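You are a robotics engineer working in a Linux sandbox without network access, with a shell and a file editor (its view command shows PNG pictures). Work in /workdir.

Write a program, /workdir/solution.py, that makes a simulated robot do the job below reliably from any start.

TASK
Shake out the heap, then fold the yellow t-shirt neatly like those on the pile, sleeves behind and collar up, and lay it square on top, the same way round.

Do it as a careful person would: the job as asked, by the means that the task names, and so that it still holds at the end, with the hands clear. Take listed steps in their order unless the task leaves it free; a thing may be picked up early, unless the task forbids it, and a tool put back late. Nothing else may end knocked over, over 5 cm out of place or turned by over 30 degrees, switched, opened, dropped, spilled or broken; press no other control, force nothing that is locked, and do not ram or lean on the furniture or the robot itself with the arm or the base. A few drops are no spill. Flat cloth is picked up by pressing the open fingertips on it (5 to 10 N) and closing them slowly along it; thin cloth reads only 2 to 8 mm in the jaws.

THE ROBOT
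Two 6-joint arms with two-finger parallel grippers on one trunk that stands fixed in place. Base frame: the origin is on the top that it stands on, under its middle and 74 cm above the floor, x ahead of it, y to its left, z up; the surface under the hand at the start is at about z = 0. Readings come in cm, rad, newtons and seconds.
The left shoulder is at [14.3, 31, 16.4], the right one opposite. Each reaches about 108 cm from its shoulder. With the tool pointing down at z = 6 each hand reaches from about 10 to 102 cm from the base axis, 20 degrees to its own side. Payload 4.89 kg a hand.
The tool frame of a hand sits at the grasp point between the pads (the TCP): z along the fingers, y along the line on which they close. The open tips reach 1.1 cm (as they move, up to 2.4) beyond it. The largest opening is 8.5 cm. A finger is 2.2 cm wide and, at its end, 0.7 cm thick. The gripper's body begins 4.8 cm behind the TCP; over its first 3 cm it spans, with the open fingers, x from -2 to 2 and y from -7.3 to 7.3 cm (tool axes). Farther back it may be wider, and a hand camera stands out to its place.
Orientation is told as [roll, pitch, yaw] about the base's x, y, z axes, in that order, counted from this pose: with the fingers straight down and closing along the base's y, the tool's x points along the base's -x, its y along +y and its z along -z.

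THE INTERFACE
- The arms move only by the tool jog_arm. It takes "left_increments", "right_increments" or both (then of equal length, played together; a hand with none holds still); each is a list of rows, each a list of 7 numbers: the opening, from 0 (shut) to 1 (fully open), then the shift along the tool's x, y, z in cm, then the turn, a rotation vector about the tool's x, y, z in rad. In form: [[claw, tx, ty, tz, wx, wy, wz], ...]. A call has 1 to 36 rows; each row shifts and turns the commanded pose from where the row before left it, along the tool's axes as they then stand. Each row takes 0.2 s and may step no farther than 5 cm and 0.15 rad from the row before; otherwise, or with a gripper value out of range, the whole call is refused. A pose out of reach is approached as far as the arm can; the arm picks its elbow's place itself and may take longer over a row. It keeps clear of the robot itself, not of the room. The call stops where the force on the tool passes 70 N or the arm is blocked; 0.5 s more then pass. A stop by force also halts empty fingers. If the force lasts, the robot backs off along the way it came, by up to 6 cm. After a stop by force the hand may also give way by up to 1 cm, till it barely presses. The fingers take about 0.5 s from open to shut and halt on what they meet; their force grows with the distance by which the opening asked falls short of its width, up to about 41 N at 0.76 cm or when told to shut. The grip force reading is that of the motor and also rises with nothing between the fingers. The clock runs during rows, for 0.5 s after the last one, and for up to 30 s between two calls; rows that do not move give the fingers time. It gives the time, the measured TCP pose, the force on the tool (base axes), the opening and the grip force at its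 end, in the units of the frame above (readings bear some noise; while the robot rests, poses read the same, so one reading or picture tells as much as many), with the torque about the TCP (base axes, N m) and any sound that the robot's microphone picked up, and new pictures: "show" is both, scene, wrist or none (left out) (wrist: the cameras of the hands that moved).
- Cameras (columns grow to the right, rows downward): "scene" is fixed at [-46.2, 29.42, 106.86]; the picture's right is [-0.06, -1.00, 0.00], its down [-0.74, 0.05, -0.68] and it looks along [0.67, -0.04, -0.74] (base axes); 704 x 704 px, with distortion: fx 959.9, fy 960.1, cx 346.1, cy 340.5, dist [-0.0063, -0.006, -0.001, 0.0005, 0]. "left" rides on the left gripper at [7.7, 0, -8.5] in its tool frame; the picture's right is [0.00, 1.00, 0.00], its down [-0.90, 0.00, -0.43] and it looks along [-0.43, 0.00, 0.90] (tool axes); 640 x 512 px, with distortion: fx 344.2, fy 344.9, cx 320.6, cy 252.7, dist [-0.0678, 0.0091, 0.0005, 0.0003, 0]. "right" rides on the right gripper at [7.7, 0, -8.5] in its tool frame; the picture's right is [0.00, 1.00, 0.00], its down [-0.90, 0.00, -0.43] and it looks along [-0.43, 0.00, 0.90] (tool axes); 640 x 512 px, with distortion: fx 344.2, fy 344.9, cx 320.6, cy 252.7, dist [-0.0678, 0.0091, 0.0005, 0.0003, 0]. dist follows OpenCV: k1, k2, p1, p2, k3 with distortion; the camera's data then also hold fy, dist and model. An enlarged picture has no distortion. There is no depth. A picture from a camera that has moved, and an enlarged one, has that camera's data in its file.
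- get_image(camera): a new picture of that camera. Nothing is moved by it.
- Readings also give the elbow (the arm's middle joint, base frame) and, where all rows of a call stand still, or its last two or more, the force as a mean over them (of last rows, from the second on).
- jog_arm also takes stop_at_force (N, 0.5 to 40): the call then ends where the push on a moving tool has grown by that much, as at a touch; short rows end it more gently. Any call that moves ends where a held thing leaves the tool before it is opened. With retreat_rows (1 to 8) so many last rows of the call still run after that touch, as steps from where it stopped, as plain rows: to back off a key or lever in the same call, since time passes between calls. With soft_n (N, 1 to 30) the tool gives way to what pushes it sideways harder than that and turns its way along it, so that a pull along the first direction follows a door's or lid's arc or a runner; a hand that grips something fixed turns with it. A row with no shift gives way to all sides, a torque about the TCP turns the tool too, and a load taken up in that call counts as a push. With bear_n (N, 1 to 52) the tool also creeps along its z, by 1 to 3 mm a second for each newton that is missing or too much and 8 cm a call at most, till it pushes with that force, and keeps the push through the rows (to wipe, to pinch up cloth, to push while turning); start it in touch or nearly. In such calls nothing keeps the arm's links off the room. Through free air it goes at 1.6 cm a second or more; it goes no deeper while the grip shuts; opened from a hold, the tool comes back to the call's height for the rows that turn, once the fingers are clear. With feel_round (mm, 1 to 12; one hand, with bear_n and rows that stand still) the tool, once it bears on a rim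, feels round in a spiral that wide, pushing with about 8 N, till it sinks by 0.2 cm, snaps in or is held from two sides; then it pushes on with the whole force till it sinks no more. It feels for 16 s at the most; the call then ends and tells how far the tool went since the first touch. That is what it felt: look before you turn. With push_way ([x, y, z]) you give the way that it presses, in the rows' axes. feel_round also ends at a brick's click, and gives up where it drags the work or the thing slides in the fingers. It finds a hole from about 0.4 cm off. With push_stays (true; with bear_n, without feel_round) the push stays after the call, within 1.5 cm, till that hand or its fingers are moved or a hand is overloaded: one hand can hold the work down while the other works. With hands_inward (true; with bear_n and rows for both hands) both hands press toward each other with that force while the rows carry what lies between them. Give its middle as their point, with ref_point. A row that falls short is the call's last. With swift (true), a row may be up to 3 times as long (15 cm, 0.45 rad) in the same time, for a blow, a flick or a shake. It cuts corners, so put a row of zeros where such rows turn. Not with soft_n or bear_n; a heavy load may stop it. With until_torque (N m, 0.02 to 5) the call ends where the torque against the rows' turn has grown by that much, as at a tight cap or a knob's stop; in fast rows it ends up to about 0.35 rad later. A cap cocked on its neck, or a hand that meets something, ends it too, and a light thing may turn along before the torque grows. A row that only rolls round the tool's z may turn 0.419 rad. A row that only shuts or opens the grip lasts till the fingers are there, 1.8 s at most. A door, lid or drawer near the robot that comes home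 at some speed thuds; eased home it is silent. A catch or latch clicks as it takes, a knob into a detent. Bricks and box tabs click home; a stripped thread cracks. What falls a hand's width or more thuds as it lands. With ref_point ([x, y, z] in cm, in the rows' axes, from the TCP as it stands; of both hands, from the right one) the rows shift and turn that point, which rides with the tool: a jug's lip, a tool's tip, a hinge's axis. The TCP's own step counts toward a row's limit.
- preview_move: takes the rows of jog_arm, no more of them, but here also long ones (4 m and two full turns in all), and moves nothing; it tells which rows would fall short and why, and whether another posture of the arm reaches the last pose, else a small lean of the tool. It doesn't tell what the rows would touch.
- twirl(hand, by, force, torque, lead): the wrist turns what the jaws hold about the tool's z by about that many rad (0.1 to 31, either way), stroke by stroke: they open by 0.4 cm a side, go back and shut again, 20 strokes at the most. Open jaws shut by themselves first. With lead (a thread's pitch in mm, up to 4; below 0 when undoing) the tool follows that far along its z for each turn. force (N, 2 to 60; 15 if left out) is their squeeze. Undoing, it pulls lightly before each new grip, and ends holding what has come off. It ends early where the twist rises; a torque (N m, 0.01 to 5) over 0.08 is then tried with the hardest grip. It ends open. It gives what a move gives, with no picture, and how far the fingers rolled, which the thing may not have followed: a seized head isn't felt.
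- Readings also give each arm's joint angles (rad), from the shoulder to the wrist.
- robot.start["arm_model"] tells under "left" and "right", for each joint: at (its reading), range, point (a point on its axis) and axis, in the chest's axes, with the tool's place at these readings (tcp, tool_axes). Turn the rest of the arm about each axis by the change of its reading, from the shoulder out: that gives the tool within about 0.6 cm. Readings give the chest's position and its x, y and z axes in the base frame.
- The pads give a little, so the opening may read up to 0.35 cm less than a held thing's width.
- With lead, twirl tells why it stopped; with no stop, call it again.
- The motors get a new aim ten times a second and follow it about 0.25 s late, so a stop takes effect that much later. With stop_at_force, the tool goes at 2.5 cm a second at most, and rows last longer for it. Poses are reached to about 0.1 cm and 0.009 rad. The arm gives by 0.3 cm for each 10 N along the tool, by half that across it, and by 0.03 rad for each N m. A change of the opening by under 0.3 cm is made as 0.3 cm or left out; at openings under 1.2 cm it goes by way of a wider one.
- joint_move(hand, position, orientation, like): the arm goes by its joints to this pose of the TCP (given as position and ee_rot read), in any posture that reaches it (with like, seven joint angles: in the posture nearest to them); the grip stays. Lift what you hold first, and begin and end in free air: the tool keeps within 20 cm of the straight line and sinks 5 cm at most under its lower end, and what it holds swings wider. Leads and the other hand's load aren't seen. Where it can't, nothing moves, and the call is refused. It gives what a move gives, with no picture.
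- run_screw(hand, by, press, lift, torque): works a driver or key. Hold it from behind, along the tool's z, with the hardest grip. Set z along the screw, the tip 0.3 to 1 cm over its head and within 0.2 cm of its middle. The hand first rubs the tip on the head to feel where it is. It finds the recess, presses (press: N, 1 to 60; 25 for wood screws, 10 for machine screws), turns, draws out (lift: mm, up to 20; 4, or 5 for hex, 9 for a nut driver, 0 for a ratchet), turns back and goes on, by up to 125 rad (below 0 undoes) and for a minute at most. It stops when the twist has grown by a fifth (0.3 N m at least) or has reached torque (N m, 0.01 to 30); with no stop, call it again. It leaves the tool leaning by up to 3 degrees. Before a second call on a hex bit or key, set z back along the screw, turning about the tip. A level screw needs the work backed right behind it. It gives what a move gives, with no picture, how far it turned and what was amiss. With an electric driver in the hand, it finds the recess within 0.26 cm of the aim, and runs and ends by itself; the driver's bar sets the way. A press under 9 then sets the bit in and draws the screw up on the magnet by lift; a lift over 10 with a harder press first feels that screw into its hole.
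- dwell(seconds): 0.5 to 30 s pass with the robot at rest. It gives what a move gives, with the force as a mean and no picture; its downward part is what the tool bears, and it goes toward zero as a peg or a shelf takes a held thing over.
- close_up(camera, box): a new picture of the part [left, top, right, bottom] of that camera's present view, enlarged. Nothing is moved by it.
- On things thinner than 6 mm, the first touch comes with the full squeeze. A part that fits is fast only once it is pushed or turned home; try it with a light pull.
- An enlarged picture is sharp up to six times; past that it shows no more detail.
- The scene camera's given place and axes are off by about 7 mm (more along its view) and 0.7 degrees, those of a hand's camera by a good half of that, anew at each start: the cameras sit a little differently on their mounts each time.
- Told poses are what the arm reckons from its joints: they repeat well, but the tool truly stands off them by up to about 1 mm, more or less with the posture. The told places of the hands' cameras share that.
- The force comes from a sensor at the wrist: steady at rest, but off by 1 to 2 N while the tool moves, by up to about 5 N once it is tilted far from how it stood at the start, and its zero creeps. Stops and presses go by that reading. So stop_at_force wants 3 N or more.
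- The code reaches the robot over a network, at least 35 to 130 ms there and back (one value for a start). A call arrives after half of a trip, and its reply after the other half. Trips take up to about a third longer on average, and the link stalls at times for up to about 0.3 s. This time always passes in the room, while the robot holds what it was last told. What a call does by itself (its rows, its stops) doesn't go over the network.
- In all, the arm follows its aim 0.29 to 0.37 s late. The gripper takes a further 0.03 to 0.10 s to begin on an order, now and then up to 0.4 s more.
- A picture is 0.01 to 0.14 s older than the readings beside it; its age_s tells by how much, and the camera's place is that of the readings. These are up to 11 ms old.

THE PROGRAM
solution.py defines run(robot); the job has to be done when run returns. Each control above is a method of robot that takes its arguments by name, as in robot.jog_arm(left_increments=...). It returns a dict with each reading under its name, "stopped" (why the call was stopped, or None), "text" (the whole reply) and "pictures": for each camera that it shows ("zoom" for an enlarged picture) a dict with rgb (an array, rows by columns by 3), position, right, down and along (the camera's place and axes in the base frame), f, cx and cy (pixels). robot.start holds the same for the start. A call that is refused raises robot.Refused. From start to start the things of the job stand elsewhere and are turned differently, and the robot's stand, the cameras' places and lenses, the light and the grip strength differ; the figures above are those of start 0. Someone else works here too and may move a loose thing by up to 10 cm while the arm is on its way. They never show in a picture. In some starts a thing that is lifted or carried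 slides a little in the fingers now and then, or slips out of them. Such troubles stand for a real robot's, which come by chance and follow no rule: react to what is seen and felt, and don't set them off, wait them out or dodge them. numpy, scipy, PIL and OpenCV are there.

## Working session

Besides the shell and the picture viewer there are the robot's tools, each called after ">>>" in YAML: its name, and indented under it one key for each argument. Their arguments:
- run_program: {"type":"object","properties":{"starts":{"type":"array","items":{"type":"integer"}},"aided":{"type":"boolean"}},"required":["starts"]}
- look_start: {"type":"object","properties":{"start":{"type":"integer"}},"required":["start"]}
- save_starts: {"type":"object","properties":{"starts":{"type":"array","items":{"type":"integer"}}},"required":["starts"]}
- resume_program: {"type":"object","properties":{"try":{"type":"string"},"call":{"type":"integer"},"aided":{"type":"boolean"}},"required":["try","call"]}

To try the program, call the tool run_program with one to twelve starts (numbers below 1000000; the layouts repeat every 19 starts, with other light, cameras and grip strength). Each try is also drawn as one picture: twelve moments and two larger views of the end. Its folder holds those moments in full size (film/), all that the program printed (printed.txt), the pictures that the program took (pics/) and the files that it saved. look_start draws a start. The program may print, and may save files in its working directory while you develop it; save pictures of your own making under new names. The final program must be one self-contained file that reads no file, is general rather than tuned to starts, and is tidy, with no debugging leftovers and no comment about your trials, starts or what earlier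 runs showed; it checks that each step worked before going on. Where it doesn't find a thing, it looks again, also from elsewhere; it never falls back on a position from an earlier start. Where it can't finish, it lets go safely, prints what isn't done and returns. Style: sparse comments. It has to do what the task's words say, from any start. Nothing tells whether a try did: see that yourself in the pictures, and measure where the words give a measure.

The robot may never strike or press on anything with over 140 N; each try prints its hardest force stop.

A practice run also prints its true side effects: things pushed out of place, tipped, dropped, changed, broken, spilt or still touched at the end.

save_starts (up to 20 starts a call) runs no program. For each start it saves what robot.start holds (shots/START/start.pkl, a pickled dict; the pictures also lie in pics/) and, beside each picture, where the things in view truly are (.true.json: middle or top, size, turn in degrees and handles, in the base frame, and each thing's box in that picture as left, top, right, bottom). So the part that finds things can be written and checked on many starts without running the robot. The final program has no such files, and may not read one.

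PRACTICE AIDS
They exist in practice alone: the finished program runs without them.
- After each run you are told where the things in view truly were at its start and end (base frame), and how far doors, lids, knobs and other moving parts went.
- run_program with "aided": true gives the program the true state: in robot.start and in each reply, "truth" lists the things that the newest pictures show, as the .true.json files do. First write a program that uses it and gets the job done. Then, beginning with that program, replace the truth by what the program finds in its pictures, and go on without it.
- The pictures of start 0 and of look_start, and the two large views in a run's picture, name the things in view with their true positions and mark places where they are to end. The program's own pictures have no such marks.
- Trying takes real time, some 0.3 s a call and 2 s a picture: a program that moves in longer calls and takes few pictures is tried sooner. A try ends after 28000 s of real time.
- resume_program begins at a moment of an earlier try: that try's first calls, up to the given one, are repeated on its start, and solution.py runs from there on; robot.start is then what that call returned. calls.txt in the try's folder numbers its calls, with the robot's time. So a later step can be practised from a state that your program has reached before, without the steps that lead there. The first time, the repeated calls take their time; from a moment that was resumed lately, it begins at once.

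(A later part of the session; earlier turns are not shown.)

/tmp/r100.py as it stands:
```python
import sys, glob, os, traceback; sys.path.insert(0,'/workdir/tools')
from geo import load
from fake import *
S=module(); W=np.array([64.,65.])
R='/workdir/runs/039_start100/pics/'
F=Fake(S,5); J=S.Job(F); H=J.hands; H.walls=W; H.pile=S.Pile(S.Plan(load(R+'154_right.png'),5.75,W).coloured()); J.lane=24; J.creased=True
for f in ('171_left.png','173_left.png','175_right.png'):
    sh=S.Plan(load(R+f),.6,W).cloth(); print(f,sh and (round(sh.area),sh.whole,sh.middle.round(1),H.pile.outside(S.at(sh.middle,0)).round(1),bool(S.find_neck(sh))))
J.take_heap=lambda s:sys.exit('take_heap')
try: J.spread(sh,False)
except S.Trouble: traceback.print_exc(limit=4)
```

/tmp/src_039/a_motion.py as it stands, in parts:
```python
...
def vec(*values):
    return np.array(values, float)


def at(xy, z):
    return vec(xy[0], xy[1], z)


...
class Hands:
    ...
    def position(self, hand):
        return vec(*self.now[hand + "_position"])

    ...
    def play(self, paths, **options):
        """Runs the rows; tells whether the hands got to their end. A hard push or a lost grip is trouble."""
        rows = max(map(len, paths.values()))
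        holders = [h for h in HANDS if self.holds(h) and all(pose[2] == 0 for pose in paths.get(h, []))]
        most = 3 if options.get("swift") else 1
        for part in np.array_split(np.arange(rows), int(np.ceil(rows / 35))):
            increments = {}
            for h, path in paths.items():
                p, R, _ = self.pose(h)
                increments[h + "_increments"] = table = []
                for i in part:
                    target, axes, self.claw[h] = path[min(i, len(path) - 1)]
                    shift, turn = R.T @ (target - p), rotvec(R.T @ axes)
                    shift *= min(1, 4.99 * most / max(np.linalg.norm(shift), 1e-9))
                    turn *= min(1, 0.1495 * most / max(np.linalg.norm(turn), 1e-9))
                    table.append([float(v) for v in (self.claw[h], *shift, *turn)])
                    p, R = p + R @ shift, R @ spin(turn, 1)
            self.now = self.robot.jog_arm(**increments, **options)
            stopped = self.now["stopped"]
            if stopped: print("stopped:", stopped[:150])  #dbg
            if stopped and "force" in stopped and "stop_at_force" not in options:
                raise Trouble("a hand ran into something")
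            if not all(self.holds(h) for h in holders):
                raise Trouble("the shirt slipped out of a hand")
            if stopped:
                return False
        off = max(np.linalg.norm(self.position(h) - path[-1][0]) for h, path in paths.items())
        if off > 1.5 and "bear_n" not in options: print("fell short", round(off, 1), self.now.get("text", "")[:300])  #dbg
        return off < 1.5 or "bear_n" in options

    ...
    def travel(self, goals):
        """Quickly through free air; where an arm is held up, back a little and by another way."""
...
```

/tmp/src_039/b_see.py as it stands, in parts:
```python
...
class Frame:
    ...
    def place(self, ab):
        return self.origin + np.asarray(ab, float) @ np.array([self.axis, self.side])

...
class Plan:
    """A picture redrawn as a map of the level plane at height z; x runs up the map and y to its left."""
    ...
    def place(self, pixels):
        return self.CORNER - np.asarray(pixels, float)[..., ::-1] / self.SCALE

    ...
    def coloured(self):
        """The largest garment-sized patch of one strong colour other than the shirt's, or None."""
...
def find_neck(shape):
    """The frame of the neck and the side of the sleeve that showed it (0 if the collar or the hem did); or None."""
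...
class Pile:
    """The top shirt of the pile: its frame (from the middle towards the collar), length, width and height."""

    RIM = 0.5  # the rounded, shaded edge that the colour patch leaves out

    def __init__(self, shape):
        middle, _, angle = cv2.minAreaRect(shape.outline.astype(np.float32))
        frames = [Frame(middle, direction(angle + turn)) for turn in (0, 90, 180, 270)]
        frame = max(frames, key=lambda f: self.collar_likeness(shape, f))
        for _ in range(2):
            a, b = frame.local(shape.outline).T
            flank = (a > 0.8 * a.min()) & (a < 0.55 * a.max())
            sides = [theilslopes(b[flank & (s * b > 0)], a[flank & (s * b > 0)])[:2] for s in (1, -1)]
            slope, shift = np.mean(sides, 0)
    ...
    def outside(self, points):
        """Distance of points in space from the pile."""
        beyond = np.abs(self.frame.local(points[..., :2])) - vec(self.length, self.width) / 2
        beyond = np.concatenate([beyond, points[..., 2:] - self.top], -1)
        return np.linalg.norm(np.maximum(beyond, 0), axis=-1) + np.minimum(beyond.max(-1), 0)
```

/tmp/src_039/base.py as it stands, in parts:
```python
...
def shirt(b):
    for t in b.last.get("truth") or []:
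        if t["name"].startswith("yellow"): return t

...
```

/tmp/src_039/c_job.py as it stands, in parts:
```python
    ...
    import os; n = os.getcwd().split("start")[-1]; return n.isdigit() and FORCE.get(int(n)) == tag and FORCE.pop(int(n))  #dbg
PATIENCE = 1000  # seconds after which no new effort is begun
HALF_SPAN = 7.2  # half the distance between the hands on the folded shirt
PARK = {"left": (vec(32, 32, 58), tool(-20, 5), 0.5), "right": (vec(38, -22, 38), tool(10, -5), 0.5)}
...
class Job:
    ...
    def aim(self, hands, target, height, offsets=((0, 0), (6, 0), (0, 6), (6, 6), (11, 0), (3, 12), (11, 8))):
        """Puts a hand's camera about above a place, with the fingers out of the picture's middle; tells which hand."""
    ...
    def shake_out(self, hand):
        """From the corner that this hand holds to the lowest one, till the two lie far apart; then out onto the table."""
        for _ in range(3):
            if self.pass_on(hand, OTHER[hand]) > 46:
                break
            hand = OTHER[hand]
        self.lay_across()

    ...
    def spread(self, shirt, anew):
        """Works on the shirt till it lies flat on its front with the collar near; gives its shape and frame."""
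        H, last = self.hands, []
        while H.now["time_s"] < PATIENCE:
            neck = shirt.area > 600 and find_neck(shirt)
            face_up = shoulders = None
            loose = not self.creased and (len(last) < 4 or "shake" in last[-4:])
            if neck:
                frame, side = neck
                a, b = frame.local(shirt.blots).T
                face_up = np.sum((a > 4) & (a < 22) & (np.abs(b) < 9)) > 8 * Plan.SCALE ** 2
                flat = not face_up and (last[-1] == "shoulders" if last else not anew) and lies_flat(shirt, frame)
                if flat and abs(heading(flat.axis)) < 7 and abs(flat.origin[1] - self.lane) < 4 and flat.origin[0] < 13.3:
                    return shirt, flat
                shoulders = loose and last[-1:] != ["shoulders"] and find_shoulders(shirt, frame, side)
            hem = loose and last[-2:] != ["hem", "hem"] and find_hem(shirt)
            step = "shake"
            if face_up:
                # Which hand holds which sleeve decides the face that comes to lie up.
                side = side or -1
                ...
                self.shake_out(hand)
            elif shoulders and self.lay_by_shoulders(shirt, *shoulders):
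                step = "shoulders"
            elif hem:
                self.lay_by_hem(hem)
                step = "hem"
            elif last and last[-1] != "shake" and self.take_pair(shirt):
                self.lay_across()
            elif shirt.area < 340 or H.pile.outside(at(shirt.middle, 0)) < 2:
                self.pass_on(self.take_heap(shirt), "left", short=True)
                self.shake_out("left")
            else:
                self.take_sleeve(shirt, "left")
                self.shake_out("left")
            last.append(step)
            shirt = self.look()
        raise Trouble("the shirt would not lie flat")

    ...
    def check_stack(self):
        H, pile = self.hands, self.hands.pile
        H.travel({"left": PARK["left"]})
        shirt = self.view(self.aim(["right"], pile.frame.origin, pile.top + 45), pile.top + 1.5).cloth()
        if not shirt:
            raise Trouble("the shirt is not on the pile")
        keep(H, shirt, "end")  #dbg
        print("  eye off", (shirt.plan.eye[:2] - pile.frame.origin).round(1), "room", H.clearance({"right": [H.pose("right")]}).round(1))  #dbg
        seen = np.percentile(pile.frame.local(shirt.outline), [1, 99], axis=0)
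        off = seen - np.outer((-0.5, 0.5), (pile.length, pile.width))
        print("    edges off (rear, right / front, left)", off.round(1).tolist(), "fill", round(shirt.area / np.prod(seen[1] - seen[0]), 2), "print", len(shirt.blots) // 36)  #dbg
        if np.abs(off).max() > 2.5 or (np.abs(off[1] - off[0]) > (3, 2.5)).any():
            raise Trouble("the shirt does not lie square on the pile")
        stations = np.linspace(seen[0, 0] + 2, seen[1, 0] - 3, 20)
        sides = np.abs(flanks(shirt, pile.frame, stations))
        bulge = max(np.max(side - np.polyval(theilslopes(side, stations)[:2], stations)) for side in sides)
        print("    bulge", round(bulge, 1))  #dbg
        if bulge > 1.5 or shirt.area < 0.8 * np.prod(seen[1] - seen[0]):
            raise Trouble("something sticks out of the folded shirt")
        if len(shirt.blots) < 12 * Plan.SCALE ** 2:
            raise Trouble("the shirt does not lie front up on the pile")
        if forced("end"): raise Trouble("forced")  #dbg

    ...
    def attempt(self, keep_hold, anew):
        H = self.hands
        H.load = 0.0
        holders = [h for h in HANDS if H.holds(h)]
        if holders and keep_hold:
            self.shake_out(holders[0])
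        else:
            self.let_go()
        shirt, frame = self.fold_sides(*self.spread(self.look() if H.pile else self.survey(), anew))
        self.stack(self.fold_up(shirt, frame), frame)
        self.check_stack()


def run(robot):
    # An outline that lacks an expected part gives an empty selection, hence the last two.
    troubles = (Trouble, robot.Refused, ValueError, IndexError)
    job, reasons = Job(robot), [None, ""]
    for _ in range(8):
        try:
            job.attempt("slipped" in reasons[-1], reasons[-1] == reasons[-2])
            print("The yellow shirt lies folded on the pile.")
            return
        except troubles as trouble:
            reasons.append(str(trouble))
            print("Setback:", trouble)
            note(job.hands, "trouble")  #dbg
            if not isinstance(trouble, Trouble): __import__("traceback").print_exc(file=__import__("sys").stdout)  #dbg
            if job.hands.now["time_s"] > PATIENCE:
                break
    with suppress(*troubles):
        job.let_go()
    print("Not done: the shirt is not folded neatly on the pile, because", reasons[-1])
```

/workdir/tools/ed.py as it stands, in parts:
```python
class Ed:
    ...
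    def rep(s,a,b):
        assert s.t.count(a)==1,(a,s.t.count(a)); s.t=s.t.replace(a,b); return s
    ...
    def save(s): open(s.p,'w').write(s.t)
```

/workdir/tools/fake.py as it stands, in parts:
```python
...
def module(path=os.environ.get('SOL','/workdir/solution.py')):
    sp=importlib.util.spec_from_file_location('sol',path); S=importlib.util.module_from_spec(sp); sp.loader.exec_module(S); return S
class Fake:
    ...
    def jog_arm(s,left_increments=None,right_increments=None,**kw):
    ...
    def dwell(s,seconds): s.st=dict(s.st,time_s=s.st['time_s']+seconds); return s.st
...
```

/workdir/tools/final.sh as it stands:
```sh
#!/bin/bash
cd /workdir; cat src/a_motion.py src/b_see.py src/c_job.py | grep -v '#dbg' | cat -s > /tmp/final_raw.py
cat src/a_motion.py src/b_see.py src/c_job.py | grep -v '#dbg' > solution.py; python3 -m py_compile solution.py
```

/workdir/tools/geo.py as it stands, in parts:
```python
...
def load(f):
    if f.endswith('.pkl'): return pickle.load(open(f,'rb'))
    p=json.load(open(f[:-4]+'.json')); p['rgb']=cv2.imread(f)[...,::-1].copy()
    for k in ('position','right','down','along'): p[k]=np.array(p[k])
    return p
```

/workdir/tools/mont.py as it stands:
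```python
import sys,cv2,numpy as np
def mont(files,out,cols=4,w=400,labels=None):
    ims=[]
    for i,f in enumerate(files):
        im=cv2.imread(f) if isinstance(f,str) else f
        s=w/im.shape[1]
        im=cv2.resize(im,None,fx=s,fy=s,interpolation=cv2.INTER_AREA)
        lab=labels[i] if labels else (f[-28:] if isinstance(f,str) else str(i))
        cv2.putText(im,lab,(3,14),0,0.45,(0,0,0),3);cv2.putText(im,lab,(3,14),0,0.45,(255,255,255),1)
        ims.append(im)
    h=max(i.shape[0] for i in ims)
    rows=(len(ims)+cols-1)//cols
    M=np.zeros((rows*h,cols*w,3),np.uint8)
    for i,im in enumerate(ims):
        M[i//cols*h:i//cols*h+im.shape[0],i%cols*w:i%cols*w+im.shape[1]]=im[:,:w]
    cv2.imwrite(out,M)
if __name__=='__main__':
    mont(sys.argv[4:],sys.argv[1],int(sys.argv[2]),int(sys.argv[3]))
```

```bash
cd /workdir && grep -n "dwell" src/*.py | head -5; python - <<'EOF'
import sys; sys.path.insert(0,'tools')
from ed import Ed
e=Ed('c_job.py')
e.rep('PATIENCE = 1000 ','PATIENCE = 850 ')
e.rep('''            neck = shirt.area > 600 and find_neck(shirt)
            face_up = shoulders = None
            loose = not self.creased and (len(last) < 4 or "shake" in last[-4:])
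''','''            heaped = shirt.area < 340 or H.pile.outside(at(shirt.middle, 0)) < 2
            usable = not heaped and (last or not anew)
            neck = usable and shirt.area > 600 and find_neck(shirt)
            face_up = shoulders = None
            loose = usable and not self.creased and (len(last) < 4 or "shake" in last[-4:])
''')
e.rep('''(last[-1] == "shoulders" if last else not anew) and''','''last[-1:] in ([], ["shoulders"]) and''')
e.rep('''            elif shirt.area < 340 or H.pile.outside(at(shirt.middle, 0)) < 2:
''','''            elif heaped:
''')
e.rep('''            self.shake_out(holders[0])
''','''            self.shake_out(holders[0])
            anew = False
''')
e.rep('''        if np.abs(off).max() > 2.5 or (np.abs(off[1] - off[0]) > (3, 2.5)).any():
''','''        if np.abs(off).max() > 2.5 or np.abs(off[1] - off[0] - Pile.SHORTFALL).max() > 2.5:
''')
e.rep('''    # An outline that lacks an expected part gives an empty selection, hence the last two.
    troubles = (Trouble, robot.Refused, ValueError, IndexError)
''','''    # An outline that lacks an expected part gives an empty selection, hence the last two.
    troubles = (Trouble, robot.Refused, ValueError, IndexError)
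''')
e.save()
e=Ed('b_see.py')
e.rep('''    RIM = 0.5  # the rounded, shaded edge that the colour patch leaves out
''','''    RIM = 0.5  # the rounded, shaded edge that the colour patch leaves out
    SHORTFALL = vec(0.6, 0.2)  # by which length and width fall short of the outermost points
''')
e.save()
e=Ed('a_motion.py')
e.rep('''            self.now = self.robot.jog_arm(**increments, **options)
''','''            try:
                self.now = self.robot.jog_arm(**increments, **options)
            except self.robot.Refused:
                # The arms may have moved before the call was broken off.
                self.now = self.robot.dwell(seconds=0.5)
                raise
''')
e.save()
EOF
tools/final.sh; python /tmp/unused.py; diff /tmp/solution_039.py solution.py; python /tmp/r100.py 2>&1 | tail -1
cat > /tmp/piled.py <<'EOF'
import sys,os,glob; sys.path.insert(0,'/workdir/tools')
from geo import load
from fake import *
import json
S=module()
WALL={**{k:55.5 for k in (7,9,10,11,12,13,14,17,18)},**{k:65.3 for k in (1,3,4,5,6,8,15,16)},0:75,2:75}
for n in range(100,112):
    k=n%19; W=np.array([64.,WALL[k]]); P=[load(f) for f in sorted(glob.glob(f'/workdir/runs/039_start{n}/pics/*_right.png'))[1:2]]
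    pile=S.Pile(S.Plan(P[0],5.5,W).coloured())
    box=pile.frame.place([(-12,-10.5),(12,-10.5),(12,10.5),(-12,10.5)])
    F=Fake(S,k,lambda F:[(box,8.3,(160,120,25)),(pile.frame.place([(-3,-3),(3,-3),(3,3),(-3,3)]),8.3,(50,45,30))]); J=S.Job(F); H=J.hands; H.walls=W; H.pile=pile; J.creased=True
    H.travel({"left":S.PARK["left"]}); J.aim(["right"],pile.frame.origin,pile.top+45)
    class Done(Exception): pass
    real=J.pass_on
    def view(hand,z=.6,v=J.view):
        if z==1.0: raise Done
        return v(hand,z)
    J.view=view; H.holds=(lambda h,o=H.holds: o(h) and H.position(h)[2]<12.5 or (o(h) and getattr(J,'got',False)))
    p0=J.pinch
    def pinch(*a,**k): p0(*a,**k); J.got=True
    J.pinch=pinch
    try: J.attempt(False,False)
    except Done: print(n,'taken and laid', getattr(J,'got',False))
    except S.Trouble as t: print(n,'TROUBLE',t)
EOF
(python /tmp/piled.py > /tmp/a.txt 2>&1 & DUMP=/tmp/dB python tools/dry.py -q 0 7 12 16 > /tmp/b.txt 2>&1; wait); cat /tmp/a.txt /tmp/b.txt
python - <<'EOF'
import pickle,numpy as np
for s in (0,7,12,16):
    a,b=[np.array(pickle.load(open(f'/tmp/d{k}{s}','rb'))) for k in 'AB']
    print(s,a.shape,b.shape,a.shape==b.shape and np.abs(a-b).max())
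EOF
```

```text
src/e2.py:19:    b.last=robot.dwell(seconds=2); b.say()
309c309,314
<             self.now = self.robot.jog_arm(**increments, **options)
---
>             try:
>                 self.now = self.robot.jog_arm(**increments, **options)
>             except self.robot.Refused:
>                 # The arms may have moved before the call was broken off.
>                 self.now = self.robot.dwell(seconds=0.5)
>                 raise
686a692
>     SHORTFALL = vec(0.6, 0.2)  # by which length and width fall short of the outermost points
721c727
< PATIENCE = 1000  # seconds after which no new effort is begun
---
> PATIENCE = 850  # seconds after which no new effort is begun
1107c1113,1115
<             neck = shirt.area > 600 and find_neck(shirt)
---
>             heaped = shirt.area < 340 or H.pile.outside(at(shirt.middle, 0)) < 2
>             usable = not heaped and (last or not anew)
>             neck = usable and shirt.area > 600 and find_neck(shirt)
1109c1117
<             loose = not self.creased and (len(last) < 4 or "shake" in last[-4:])
---
>             loose = usable and not self.creased and (len(last) < 4 or "shake" in last[-4:])
1114c1122
<                 flat = not face_up and (last[-1] == "shoulders" if last else not anew) and lies_flat(shirt, frame)
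---
>                 flat = not face_up and last[-1:] in ([], ["shoulders"]) and lies_flat(shirt, frame)
1133c1141
<             elif shirt.area < 340 or H.pile.outside(at(shirt.middle, 0)) < 2:
---
>             elif heaped:
1339c1347
<         if np.abs(off).max() > 2.5 or (np.abs(off[1] - off[0]) > (3, 2.5)).any():
---
>         if np.abs(off).max() > 2.5 or np.abs(off[1] - off[0] - Pile.SHORTFALL).max() > 2.5:
1365a1374
>             anew = False
take_heap
100 taken and laid True
101 taken and laid True
102 taken and laid True
103 taken and laid True
104 taken and laid True
105 taken and laid True
106 taken and laid True
107 taken and laid True
108 taken and laid True
109 taken and laid True
110 taken and laid True
111 taken and laid True
===== 0
@140 check_stack The yellow shirt lies folded on the pile.
@140 check_stack lane 24.0 time 144 cpu 9
===== 7
@139 check_stack The yellow shirt lies folded on the pile.
@139 check_stack lane 18.5 time 142 cpu 10
===== 12
@138 check_stack The yellow shirt lies folded on the pile.
@138 check_stack lane 18.5 time 142 cpu 11
===== 16
@139 check_stack The yellow shirt lies folded on the pile.
@139 check_stack lane 18.5 time 142 cpu 10
0 (69, 14) (69, 14) 0.0
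7 (70, 14) (70, 14) 0.0
12 (69, 14) (69, 14) 0.0
16 (69, 14) (69, 14) 0.0
```

```bash
cd /workdir && cp solution.py /tmp/solution_040.py; rm -rf /tmp/src_040; cp -r src /tmp/src_040
```

```text
(no output)
```

>>> run_program:
  starts: [112,113,114,115,116,117,118,119,120,121,122,123]
  aided: false

```text
start 112: the program ran to its end; ended at 187 s after 86 calls; force stops 0; side effects: none; picture: runs/040_start112/film.png
truly, at the start (base frame, cm): yellow t-shirt middle [31.5, 23.7, 3.5], its own corners (two of the hem, then the upper outer ends) [[23.6, 22.3, 0.2], [30.6, 25.8, 0.1], [35.3, 14.4, 0.1], [24.0, 29.5, 0.3]], the middle of its top edge [41.7, 20.6, 0.2], 17% lying open
truly, at the end (base frame, cm): yellow t-shirt middle [15.0, -21.2, 7.6], its own corners (two of the hem, then the upper outer ends) [[24.1, -15.5, 6.7], [24.8, -25.6, 6.8], [18.3, -30.5, 7.7], [20.3, -15.6, 7.3]], the middle of its top edge [28.1, -23.8, 5.7], 29% lying open; folded blue t-shirt middle [15.7, -21.4, 5.2], turned -99.0 degrees; folded red t-shirt middle [15.8, -22.7, 3.1], turned -98.0 degrees; folded grey t-shirt middle [16.4, -22.4, 1.0], turned -100.0 degrees
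The yellow shirt lies folded on the pile.

start 113: the program ran to its end; ended at 199 s after 83 calls; force stops 0; side effects: none; picture: runs/040_start113/film.png
truly, at the start (base frame, cm): yellow t-shirt middle [22.3, 16.6, 3.5], its own corners (two of the hem, then the upper outer ends) [[15.1, 20.2, 0.2], [22.8, 18.8, 0.1], [19.8, 6.9, 0.1], [19.7, 25.7, 0.3]], the middle of its top edge [28.6, 8.1, 0.2], 17% lying open; folded blue t-shirt middle [25.6, -21.0, 5.2], turned -66.0 degrees; folded red t-shirt middle [26.2, -21.5, 3.1], turned -65.0 degrees; folded grey t-shirt middle [26.5, -20.8, 1.0], turned -68.0 degrees
truly, at the end (base frame, cm): yellow t-shirt middle [25.1, -21.8, 7.6], its own corners (two of the hem, then the upper outer ends) [[31.1, -12.4, 6.5], [35.4, -22.4, 7.0], [30.0, -29.8, 7.2], [30.2, -14.7, 6.9]], the middle of its top edge [37.8, -18.0, 5.9], 29% lying open; folded blue t-shirt middle [25.6, -21.0, 5.2], turned -66.0 degrees; folded red t-shirt middle [26.2, -21.5, 3.1], turned -65.0 degrees; folded grey t-shirt middle [26.5, -20.8, 1.0], turned -68.0 degrees
The yellow shirt lies folded on the pile.

start 114: the program ran to its end; ended at 879 s after 348 calls; force stops 0; side effects: none; picture: runs/040_start114/film.png
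truly, at the start (base frame, cm): yellow t-shirt middle [27.6, 47.9, 3.5], its own corners (two of the hem, then the upper outer ends) [[19.7, 49.9, 0.2], [27.5, 50.3, 0.1], [27.3, 37.9, 0.1], [23.0, 56.2, 0.3]], the middle of its top edge [35.7, 41.1, 0.2], 17% lying open; folded blue t-shirt middle [22.9, -15.4, 5.2], turned -59.0 degrees; folded red t-shirt middle [23.5, -15.9, 3.1], turned -58.0 degrees; folded grey t-shirt middle [23.7, -15.1, 1.0], turned -61.0 degrees
truly, at the end (base frame, cm): yellow t-shirt middle [19.5, -16.5, 7.5], its own corners (two of the hem, then the upper outer ends) [[27.3, -4.4, 6.4], [33.4, -21.7, 8.1], [26.5, -17.4, 8.5], [15.4, -9.5, 7.9]], the middle of its top edge [29.2, -8.4, 6.6], 29% lying open; folded blue t-shirt middle [22.8, -15.5, 5.2], turned -59.0 degrees; folded red t-shirt middle [23.3, -16.0, 3.1], turned -57.0 degrees; folded grey t-shirt middle [23.5, -15.2, 1.0], turned -60.0 degrees
Setback: the shirt does not lie square on the pile
The yellow shirt lies folded on the pile.

start 115: the program ran to its end; ended at 180 s after 83 calls; force stops 0; side effects: none; picture: runs/040_start115/film.png
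truly, at the start (base frame, cm): yellow t-shirt middle [30.3, 27.9, 3.5], its own corners (two of the hem, then the upper outer ends) [[22.6, 30.3, 0.2], [30.4, 30.2, 0.1], [29.4, 17.9, 0.1], [26.3, 36.4, 0.3]], the middle of its top edge [38.0, 20.5, 0.2], 17% lying open
truly, at the end (base frame, cm): yellow t-shirt middle [16.1, -18.1, 7.7], its own corners (two of the hem, then the upper outer ends) [[25.6, -13.8, 7.2], [27.0, -19.3, 7.2], [17.6, -25.6, 7.7], [20.1, -9.4, 7.9]], the middle of its top edge [29.1, -16.9, 6.4], 27% lying open; folded blue t-shirt middle [18.0, -17.6, 5.2], turned -82.0 degrees; folded red t-shirt middle [18.7, -17.7, 3.1], turned -81.0 degrees; folded grey t-shirt middle [19.2, -17.0, 1.0], turned -83.0 degrees
The yellow shirt lies folded on the pile.

start 116: the program ran to its end; ended at 203 s after 83 calls; force stops 0; side effects: none; picture: runs/040_start116/film.png
truly, at the start (base frame, cm): yellow t-shirt middle [31.6, 47.7, 3.5], its own corners (two of the hem, then the upper outer ends) [[23.6, 47.1, 0.2], [30.9, 49.9, 0.1], [34.5, 38.1, 0.1], [24.7, 54.2, 0.3]], the middle of its top edge [41.5, 43.7, 0.2], 17% lying open; folded blue t-shirt middle [22.6, -14.1, 5.2], turned -117.0 degrees; folded red t-shirt middle [22.5, -14.6, 3.1], turned -116.0 degrees; folded grey t-shirt middle [23.2, -14.1, 1.0], turned -118.0 degrees
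truly, at the end (base frame, cm): yellow t-shirt middle [20.9, -13.3, 7.7], its own corners (two of the hem, then the upper outer ends) [[32.4, -14.5, 8.1], [29.9, -21.2, 7.5], [18.3, -22.9, 7.0], [29.1, -10.9, 7.3]], the middle of its top edge [31.5, -20.4, 7.4], 27% lying open; folded blue t-shirt middle [22.6, -14.1, 5.2], turned -117.0 degrees; folded red t-shirt middle [22.5, -14.6, 3.1], turned -116.0 degrees; folded grey t-shirt middle [23.2, -14.1, 1.0], turned -118.0 degrees
The yellow shirt lies folded on the pile.

start 117: the program ran to its end; ended at 190 s after 83 calls; force stops 0; side effects: none; picture: runs/040_start117/film.png
truly, at the start (base frame, cm): yellow t-shirt middle [29.4, 35.9, 3.5], its own corners (two of the hem, then the upper outer ends) [[21.8, 33.0, 0.2], [28.1, 37.8, 0.1], [34.9, 27.5, 0.1], [20.9, 40.1, 0.3]], the middle of its top edge [40.0, 34.8, 0.2], 17% lying open; folded blue t-shirt middle [28.7, -20.3, 5.2], turned -113.0 degrees; folded red t-shirt middle [28.6, -21.0, 3.1], turned -112.0 degrees; folded grey t-shirt middle [29.3, -20.5, 1.0], turned -115.0 degrees
truly, at the end (base frame, cm): yellow t-shirt middle [28.6, -20.1, 7.7], its own corners (two of the hem, then the upper outer ends) [[39.6, -20.8, 6.4], [36.9, -29.4, 6.4], [29.5, -27.2, 8.4], [36.0, -14.4, 8.4]], the middle of its top edge [40.6, -24.7, 6.4], 27% lying open; folded blue t-shirt middle [28.6, -20.3, 5.2], turned -113.0 degrees; folded red t-shirt middle [28.6, -21.0, 3.1], turned -112.0 degrees; folded grey t-shirt middle [29.3, -20.5, 1.0], turned -115.0 degrees
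The yellow shirt lies folded on the pile.

start 118: the program ran to its end; ended at 192 s after 83 calls; force stops 0; side effects: none; picture: runs/040_start118/film.png
truly, at the start (base frame, cm): yellow t-shirt middle [31.5, 29.6, 3.5], its own corners (two of the hem, then the upper outer ends) [[23.4, 29.2, 0.2], [30.8, 31.8, 0.1], [34.1, 19.9, 0.1], [24.7, 36.3, 0.3]], the middle of its top edge [41.2, 25.3, 0.2], 18% lying open; folded blue t-shirt middle [25.8, -21.8, 5.2], turned -78.0 degrees; folded red t-shirt middle [26.5, -21.9, 3.1], turned -77.0 degrees; folded grey t-shirt middle [26.9, -21.1, 1.0], turned -80.0 degrees
truly, at the end (base frame, cm): yellow t-shirt middle [24.7, -22.3, 7.6], its own corners (two of the hem, then the upper outer ends) [[32.9, -16.7, 7.0], [35.2, -22.4, 7.5], [30.2, -28.4, 8.0], [28.2, -23.7, 7.0]], the middle of its top edge [37.6, -19.7, 6.1], 29% lying open; folded blue t-shirt middle [25.8, -21.8, 5.2], turned -78.0 degrees; folded red t-shirt middle [26.5, -21.9, 3.1], turned -77.0 degrees; folded grey t-shirt middle [26.9, -21.1, 1.0], turned -80.0 degrees
The yellow shirt lies folded on the pile.

start 119: the program ran to its end; ended at 206 s after 84 calls; force stops 0; side effects: none; picture: runs/040_start119/film.png
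truly, at the start (base frame, cm): yellow t-shirt middle [28.8, 28.5, 3.5], its own corners (two of the hem, then the upper outer ends) [[20.7, 28.9, 0.2], [28.3, 30.8, 0.1], [30.5, 18.7, 0.1], [22.6, 35.7, 0.3]], the middle of its top edge [38.1, 23.4, 0.2], 17% lying open; folded blue t-shirt middle [20.5, -13.8, 5.2], turned -76.0 degrees; folded red t-shirt middle [21.1, -13.9, 3.1], turned -74.0 degrees; folded grey t-shirt middle [21.6, -13.1, 1.0], turned -77.0 degrees
truly, at the end (base frame, cm): yellow t-shirt middle [20.2, -13.9, 7.8], its own corners (two of the hem, then the upper outer ends) [[29.7, -6.2, 7.0], [33.6, -16.0, 6.5], [24.0, -18.1, 8.0], [23.3, -5.9, 8.4]], the middle of its top edge [32.0, -11.5, 7.5], 27% lying open; folded blue t-shirt middle [20.5, -13.8, 5.2], turned -76.0 degrees; folded red t-shirt middle [21.1, -13.9, 3.1], turned -74.0 degrees; folded grey t-shirt middle [21.6, -13.1, 1.0], turned -77.0 degrees
The yellow shirt lies folded on the pile.

start 120: the program ran to its end; ended at 213 s after 90 calls; force stops 1, the hardest at 70 N; side effects: none; picture: runs/040_start120/film.png
truly, at the start (base frame, cm): yellow t-shirt middle [27.6, 27.3, 3.5], its own corners (two of the hem, then the upper outer ends) [[19.6, 26.7, 0.2], [26.9, 29.5, 0.1], [30.6, 17.8, 0.1], [20.7, 33.8, 0.3]], the middle of its top edge [37.5, 23.4, 0.2], 17% lying open; folded blue t-shirt middle [18.9, -14.4, 5.2], turned -91.0 degrees; folded red t-shirt middle [19.2, -15.1, 3.1], turned -90.0 degrees; folded grey t-shirt middle [19.7, -14.7, 1.0], turned -93.0 degrees
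truly, at the end (base frame, cm): yellow t-shirt middle [18.5, -13.6, 7.6], its own corners (two of the hem, then the upper outer ends) [[27.5, -9.4, 7.4], [27.1, -18.8, 6.8], [20.2, -18.9, 7.7], [25.6, -10.3, 6.8]], the middle of its top edge [31.7, -14.3, 5.0], 29% lying open; folded blue t-shirt middle [18.9, -14.4, 5.2], turned -91.0 degrees; folded red t-shirt middle [19.2, -15.1, 3.1], turned -90.0 degrees; folded grey t-shirt middle [19.7, -14.7, 1.0], turned -93.0 degrees
Setback: a hand ran into something
The yellow shirt lies folded on the pile.

start 121: the program ran to its end; ended at 392 s after 151 calls; force stops 0; side effects: none; picture: runs/040_start121/film.png
truly, at the start (base frame, cm): yellow t-shirt middle [28.8, 20.2, 3.5], its own corners (two of the hem, then the upper outer ends) [[20.9, 22.0, 0.2], [28.7, 22.5, 0.1], [28.6, 10.1, 0.1], [24.1, 28.4, 0.3]], the middle of its top edge [36.9, 13.4, 0.2], 17% lying open; folded blue t-shirt middle [15.0, -21.4, 5.2], turned -97.0 degrees
truly, at the end (base frame, cm): yellow t-shirt middle [13.4, -22.2, 7.8], its own corners (two of the hem, then the upper outer ends) [[24.7, -21.5, 6.8], [21.6, -26.9, 8.5], [15.5, -30.2, 7.5], [17.0, -13.1, 6.8]], the middle of its top edge [25.7, -24.0, 6.7], 26% lying open; folded blue t-shirt middle [15.0, -21.4, 5.2], turned -97.0 degrees; folded red t-shirt middle [15.2, -22.5, 3.1], turned -96.0 degrees; folded grey t-shirt middle [15.8, -22.2, 1.0], turned -98.0 degrees
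Setback: the shirt slipped out of a hand
The yellow shirt lies folded on the pile.

start 122: the program ran to its end; ended at 195 s after 86 calls; force stops 0; side effects: none; picture: runs/040_start122/film.png
truly, at the start (base frame, cm): yellow t-shirt middle [26.0, 28.6, 3.5], its own corners (two of the hem, then the upper outer ends) [[18.2, 30.8, 0.2], [26.0, 30.9, 0.1], [25.4, 18.6, 0.1], [21.6, 37.0, 0.3]], the middle of its top edge [33.9, 21.5, 0.2], 17% lying open; folded blue t-shirt middle [22.3, -19.1, 5.2], turned -75.0 degrees
truly, at the end (base frame, cm): yellow t-shirt middle [21.7, -20.6, 7.5], its own corners (two of the hem, then the upper outer ends) [[28.4, -13.0, 7.3], [32.6, -20.2, 6.5], [24.7, -29.5, 7.3], [27.6, -18.4, 6.7]], the middle of its top edge [35.5, -18.5, 5.9], 29% lying open; folded blue t-shirt middle [22.3, -19.1, 5.2], turned -75.0 degrees; folded red t-shirt middle [22.9, -19.2, 3.1], turned -74.0 degrees; folded grey t-shirt middle [23.3, -18.4, 1.0], turned -76.0 degrees
The yellow shirt lies folded on the pile.

start 123: the program ran to its end; ended at 380 s after 151 calls; force stops 0; side effects: none; picture: runs/040_start123/film.png
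truly, at the start (base frame, cm): yellow t-shirt middle [26.6, 27.2, 3.5], its own corners (two of the hem, then the upper outer ends) [[19.3, 30.6, 0.2], [27.0, 29.5, 0.1], [24.4, 17.4, 0.1], [23.7, 36.2, 0.3]], the middle of its top edge [33.2, 18.9, 0.2], 17% lying open; folded blue t-shirt middle [14.5, -20.3, 5.2], turned -95.0 degrees
truly, at the end (base frame, cm): yellow t-shirt middle [13.5, -20.8, 7.7], its own corners (two of the hem, then the upper outer ends) [[24.0, -17.2, 7.0], [22.5, -26.8, 7.2], [16.2, -29.2, 8.1], [15.2, -15.2, 7.4]], the middle of its top edge [26.9, -20.8, 6.5], 28% lying open; folded blue t-shirt middle [14.5, -20.3, 5.2], turned -95.0 degrees; folded red t-shirt middle [14.6, -21.3, 3.1], turned -93.0 degrees; folded grey t-shirt middle [15.2, -20.9, 1.0], turned -96.0 degrees
The yellow shirt lies folded on the pile.
```

```bash
cd /workdir; cmp solution.py /tmp/solution_040.py && echo same; timeout 100 python tools/ends2.py runs/040_start1{12,13,14,15,16,17,18,19,20,21,22,23}; head -22 runs/040_start120/calls.txt | tr '\n' '|'; ls runs/040_start120/film runs/040_start120/pics | grep -v json | head -24 | tr '\n' ' '
```

```text
same
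040_start112 pile [23.5 21.1  6. ] rear/front [-0.7  1.1] right/left [-0.1  0.6] size [25.3 21.8] diff [1.8 0.7] bulge [0.  0.4]
040_start113 pile [23.8 21.2  6.4] rear/front [-0.5  0.4] right/left [0. 0.] size [24.7 21.2] diff [ 0.9 -0. ] bulge [0.  0.3]
040_start114 pile [23.7 21.2  6.1] rear/front [-1.  -1.1] right/left [ 2.3 -0.2] size [23.6 18.7] diff [-0.1 -2.4] bulge [0.2 0.6]
040_start114 pile [23.7 21.2  6.1] rear/front [-2.3 -1.6] right/left [-1.  1.] size [24.4 23.1] diff [0.7 2. ] bulge [0.4 0.1]
040_start115 pile [23.6 21.2  7. ] rear/front [-1.1 -0.1] right/left [ 0.4 -1. ] size [24.6 19.7] diff [ 1.  -1.4] bulge [0.2 0.2]
040_start116 pile [23.6 21.3  5.9] rear/front [-1.2  0. ] right/left [ 0.8 -0.6] size [24.9 19.8] diff [ 1.2 -1.5] bulge [0.1 0.1]
040_start117 pile [23.7 21.3  5.8] rear/front [0.5 1.3] right/left [1.2 0.1] size [24.5 20.2] diff [ 0.8 -1. ] bulge [0.1 0.2]
040_start118 pile [23.5 21.1  6.9] rear/front [-0.6  0.7] right/left [0.4 0.1] size [24.8 20.8] diff [ 1.3 -0.3] bulge [0.1 0.2]
040_start119 pile [23.3 20.8  7. ] rear/front [0.4 0.8] right/left [0.5 0.1] size [23.8 20.5] diff [ 0.4 -0.4] bulge [0.2 0.2]
040_start120 pile [23.7 21.3  6.6] rear/front [-0.3  0.8] right/left [1.1 0.8] size [24.8 21. ] diff [ 1.1 -0.4] bulge [0.2 0.1]
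040_start121 pile [23.6 21.3  6.2] rear/front [-0.9 -0.6] right/left [-0.4 -1.5] size [23.9 20.3] diff [ 0.3 -1.1] bulge [0.1 0.4]
040_start122 pile [23.6 21.1  6. ] rear/front [-0.3  1.2] right/left [-0.7 -1.1] size [25.  20.7] diff [ 1.5 -0.4] bulge [0.2 0.2]
040_start123 pile [23.8 21.3  5.7] rear/front [-0.5  0.7] right/left [-0.7 -0.7] size [25.  21.3] diff [1.2 0. ] bulge [0.1 0.2]
1 1.8 s jog_arm|2 1.9 s get_image|3 3.4 s jog_arm|4 3.5 s get_image|5 5.8 s jog_arm|6 5.9 s get_image|7 7.8 s jog_arm|8 9.6 s jog_arm|9 9.6 s get_image|10 11.2 s jog_arm|11 16.9 s jog_arm|12 21.2 s jog_arm|13 22.8 s jog_arm|14 27.4 s jog_arm|15 30.2 s jog_arm|16 31.7 s jog_arm|17 33.4 s jog_arm|18 33.5 s get_image|19 35.3 s jog_arm|20 36.5 s jog_arm|21 40.0 s jog_arm|22 43.9 s jog_arm|runs/040_start120/film: 00_0s.png 01_11s.png 02_30s.png 03_44s.png 04_69s.png 05_82s.png 06_106s.png 07_119s.png 08_141s.png 09_158s.png 10_194s.png 11_213s.png  runs/040_start120/pics: 000_left.png 000_right.png 000_scene.png 002_left.png 004_right.png 007_right.png 010_left.png 023_left.png 034_right.png 
```

View /workdir/view/ends.png

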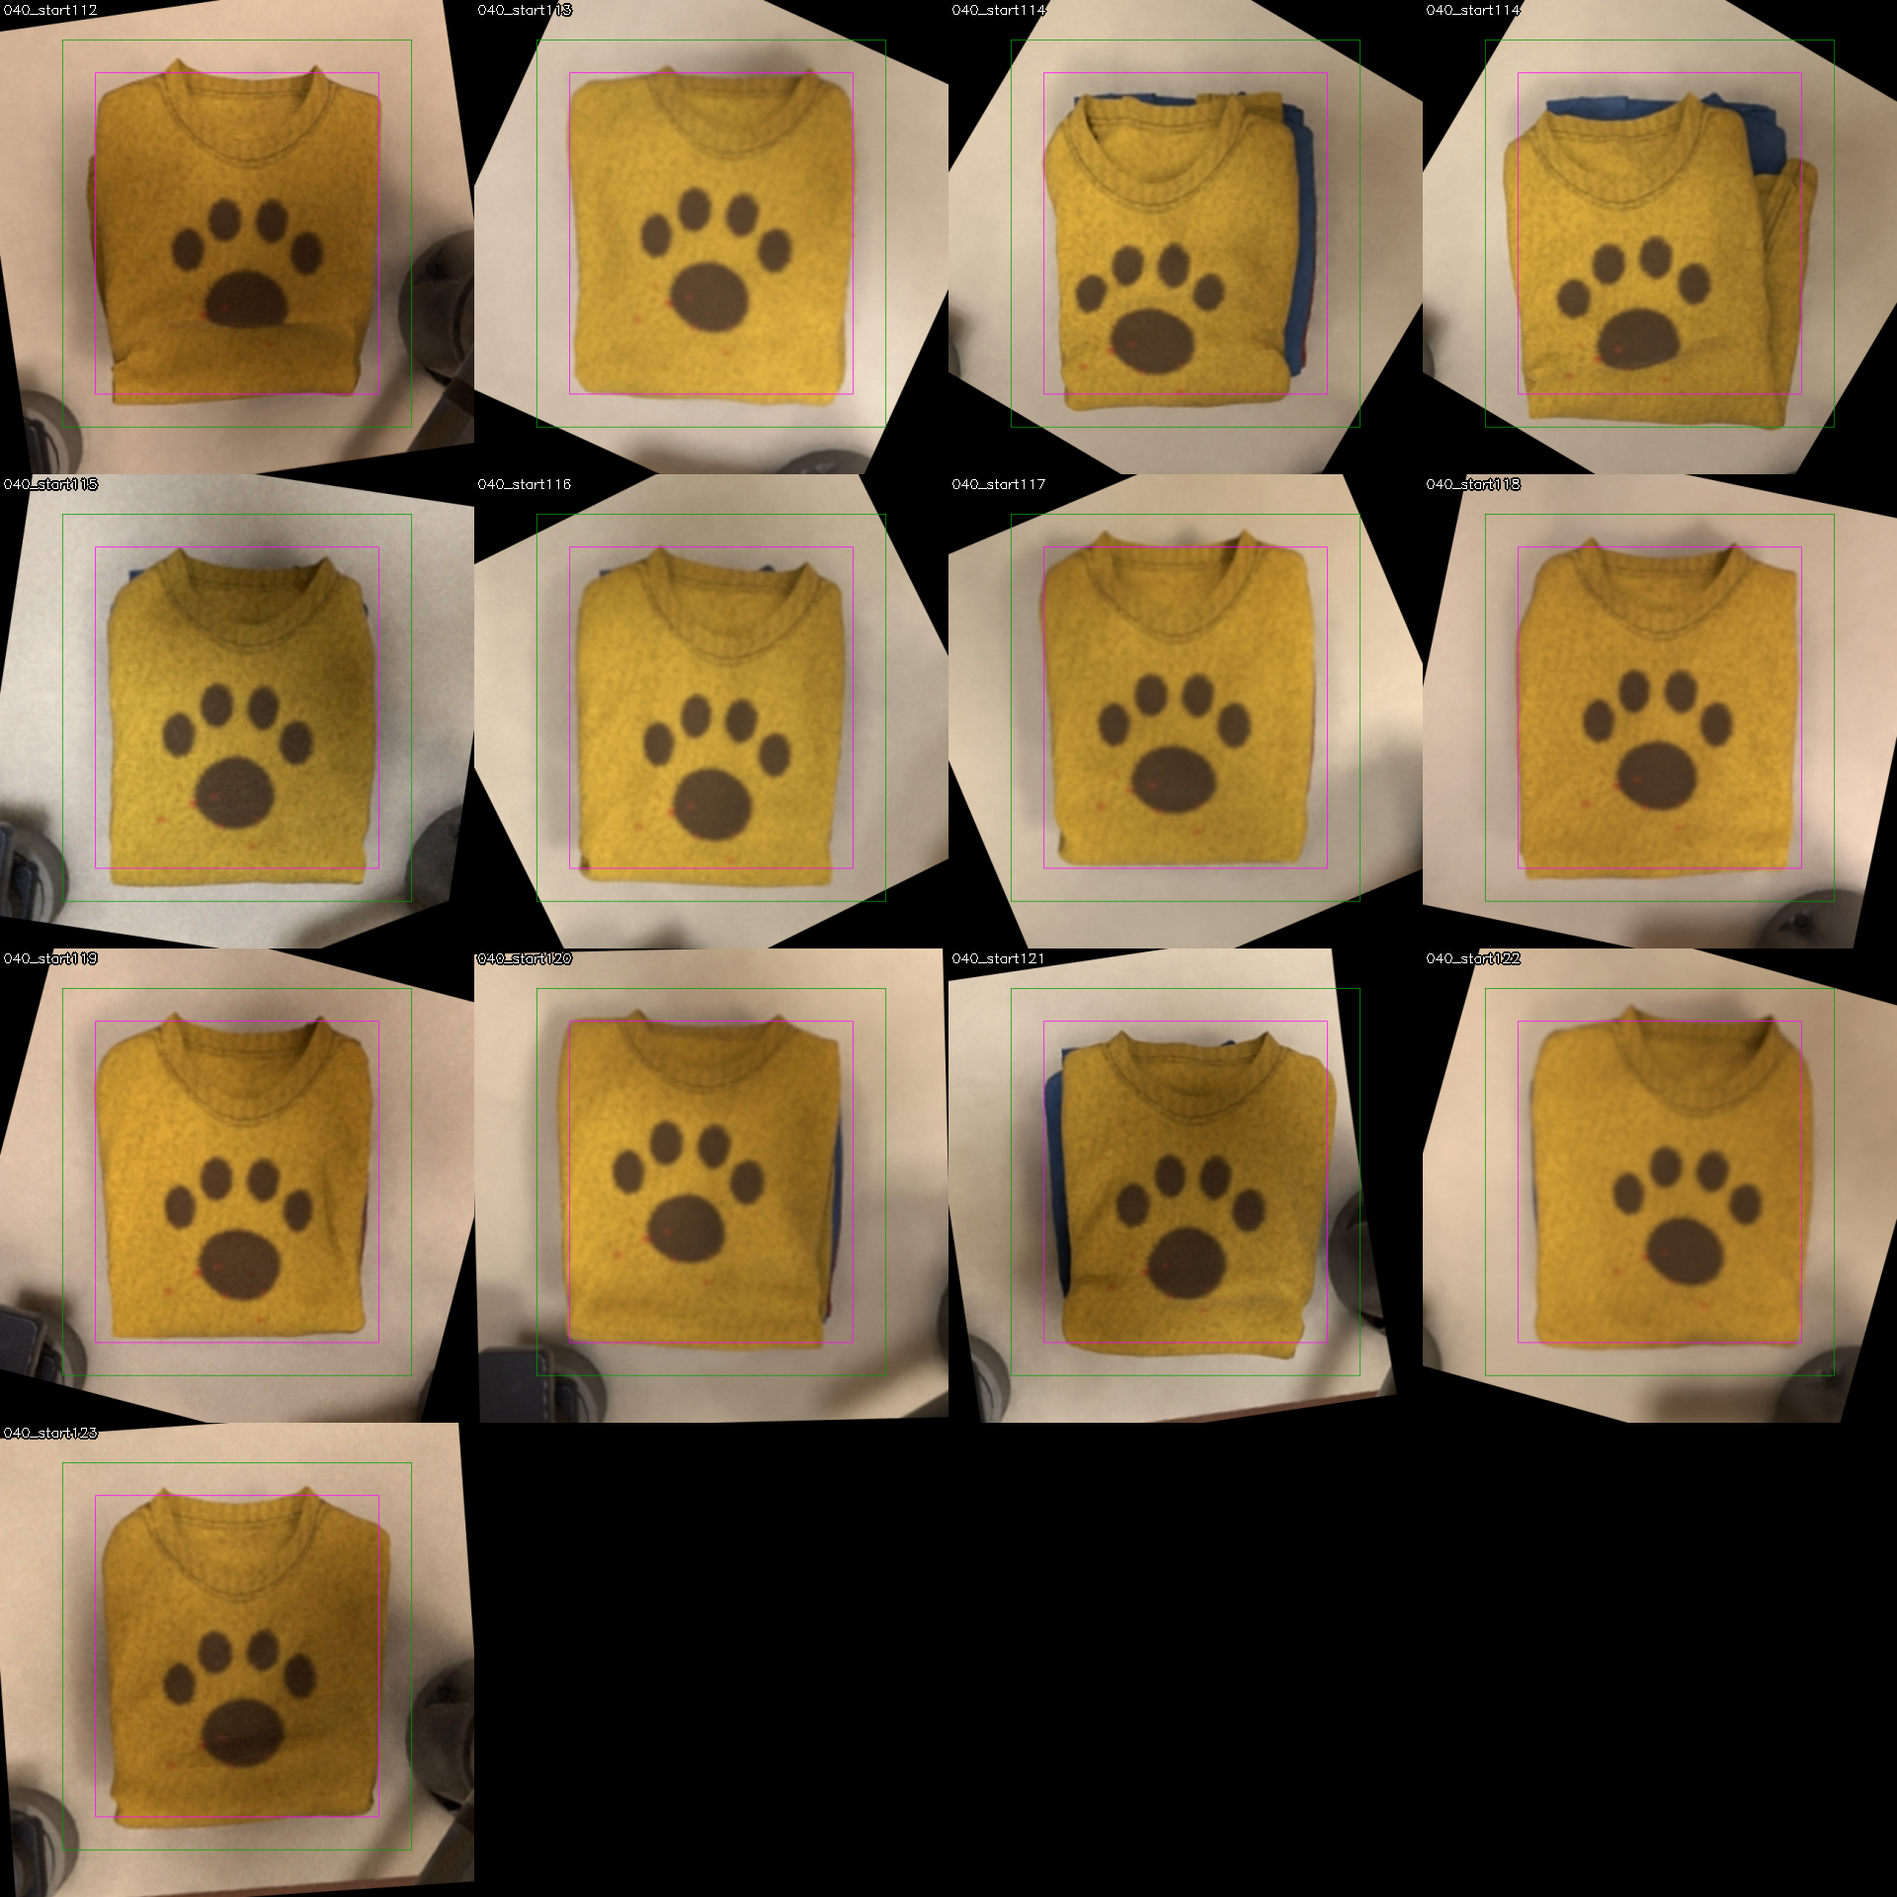

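View /workdir/runs/040_start120/film.png

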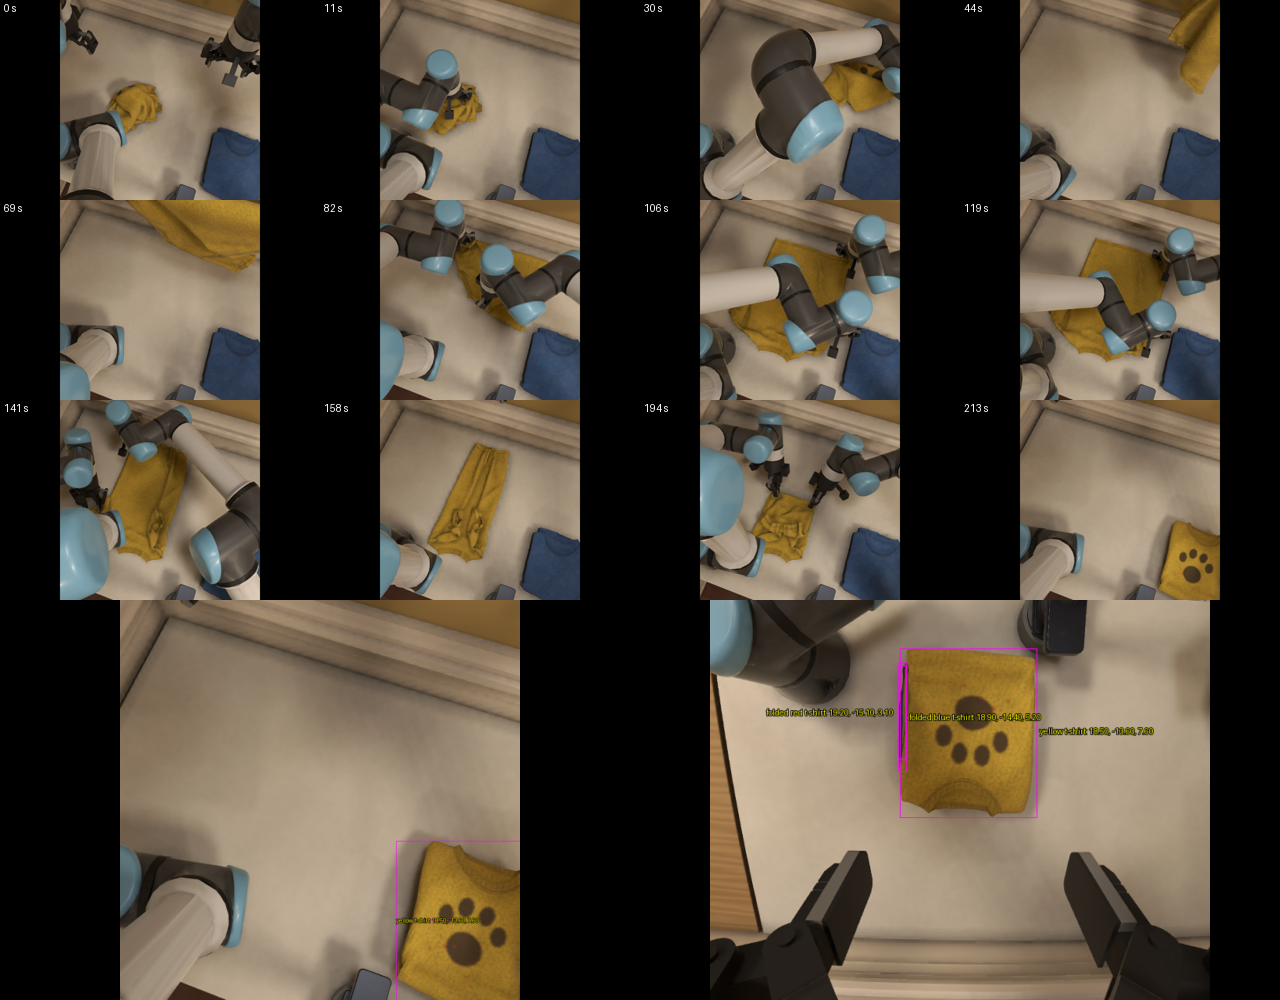

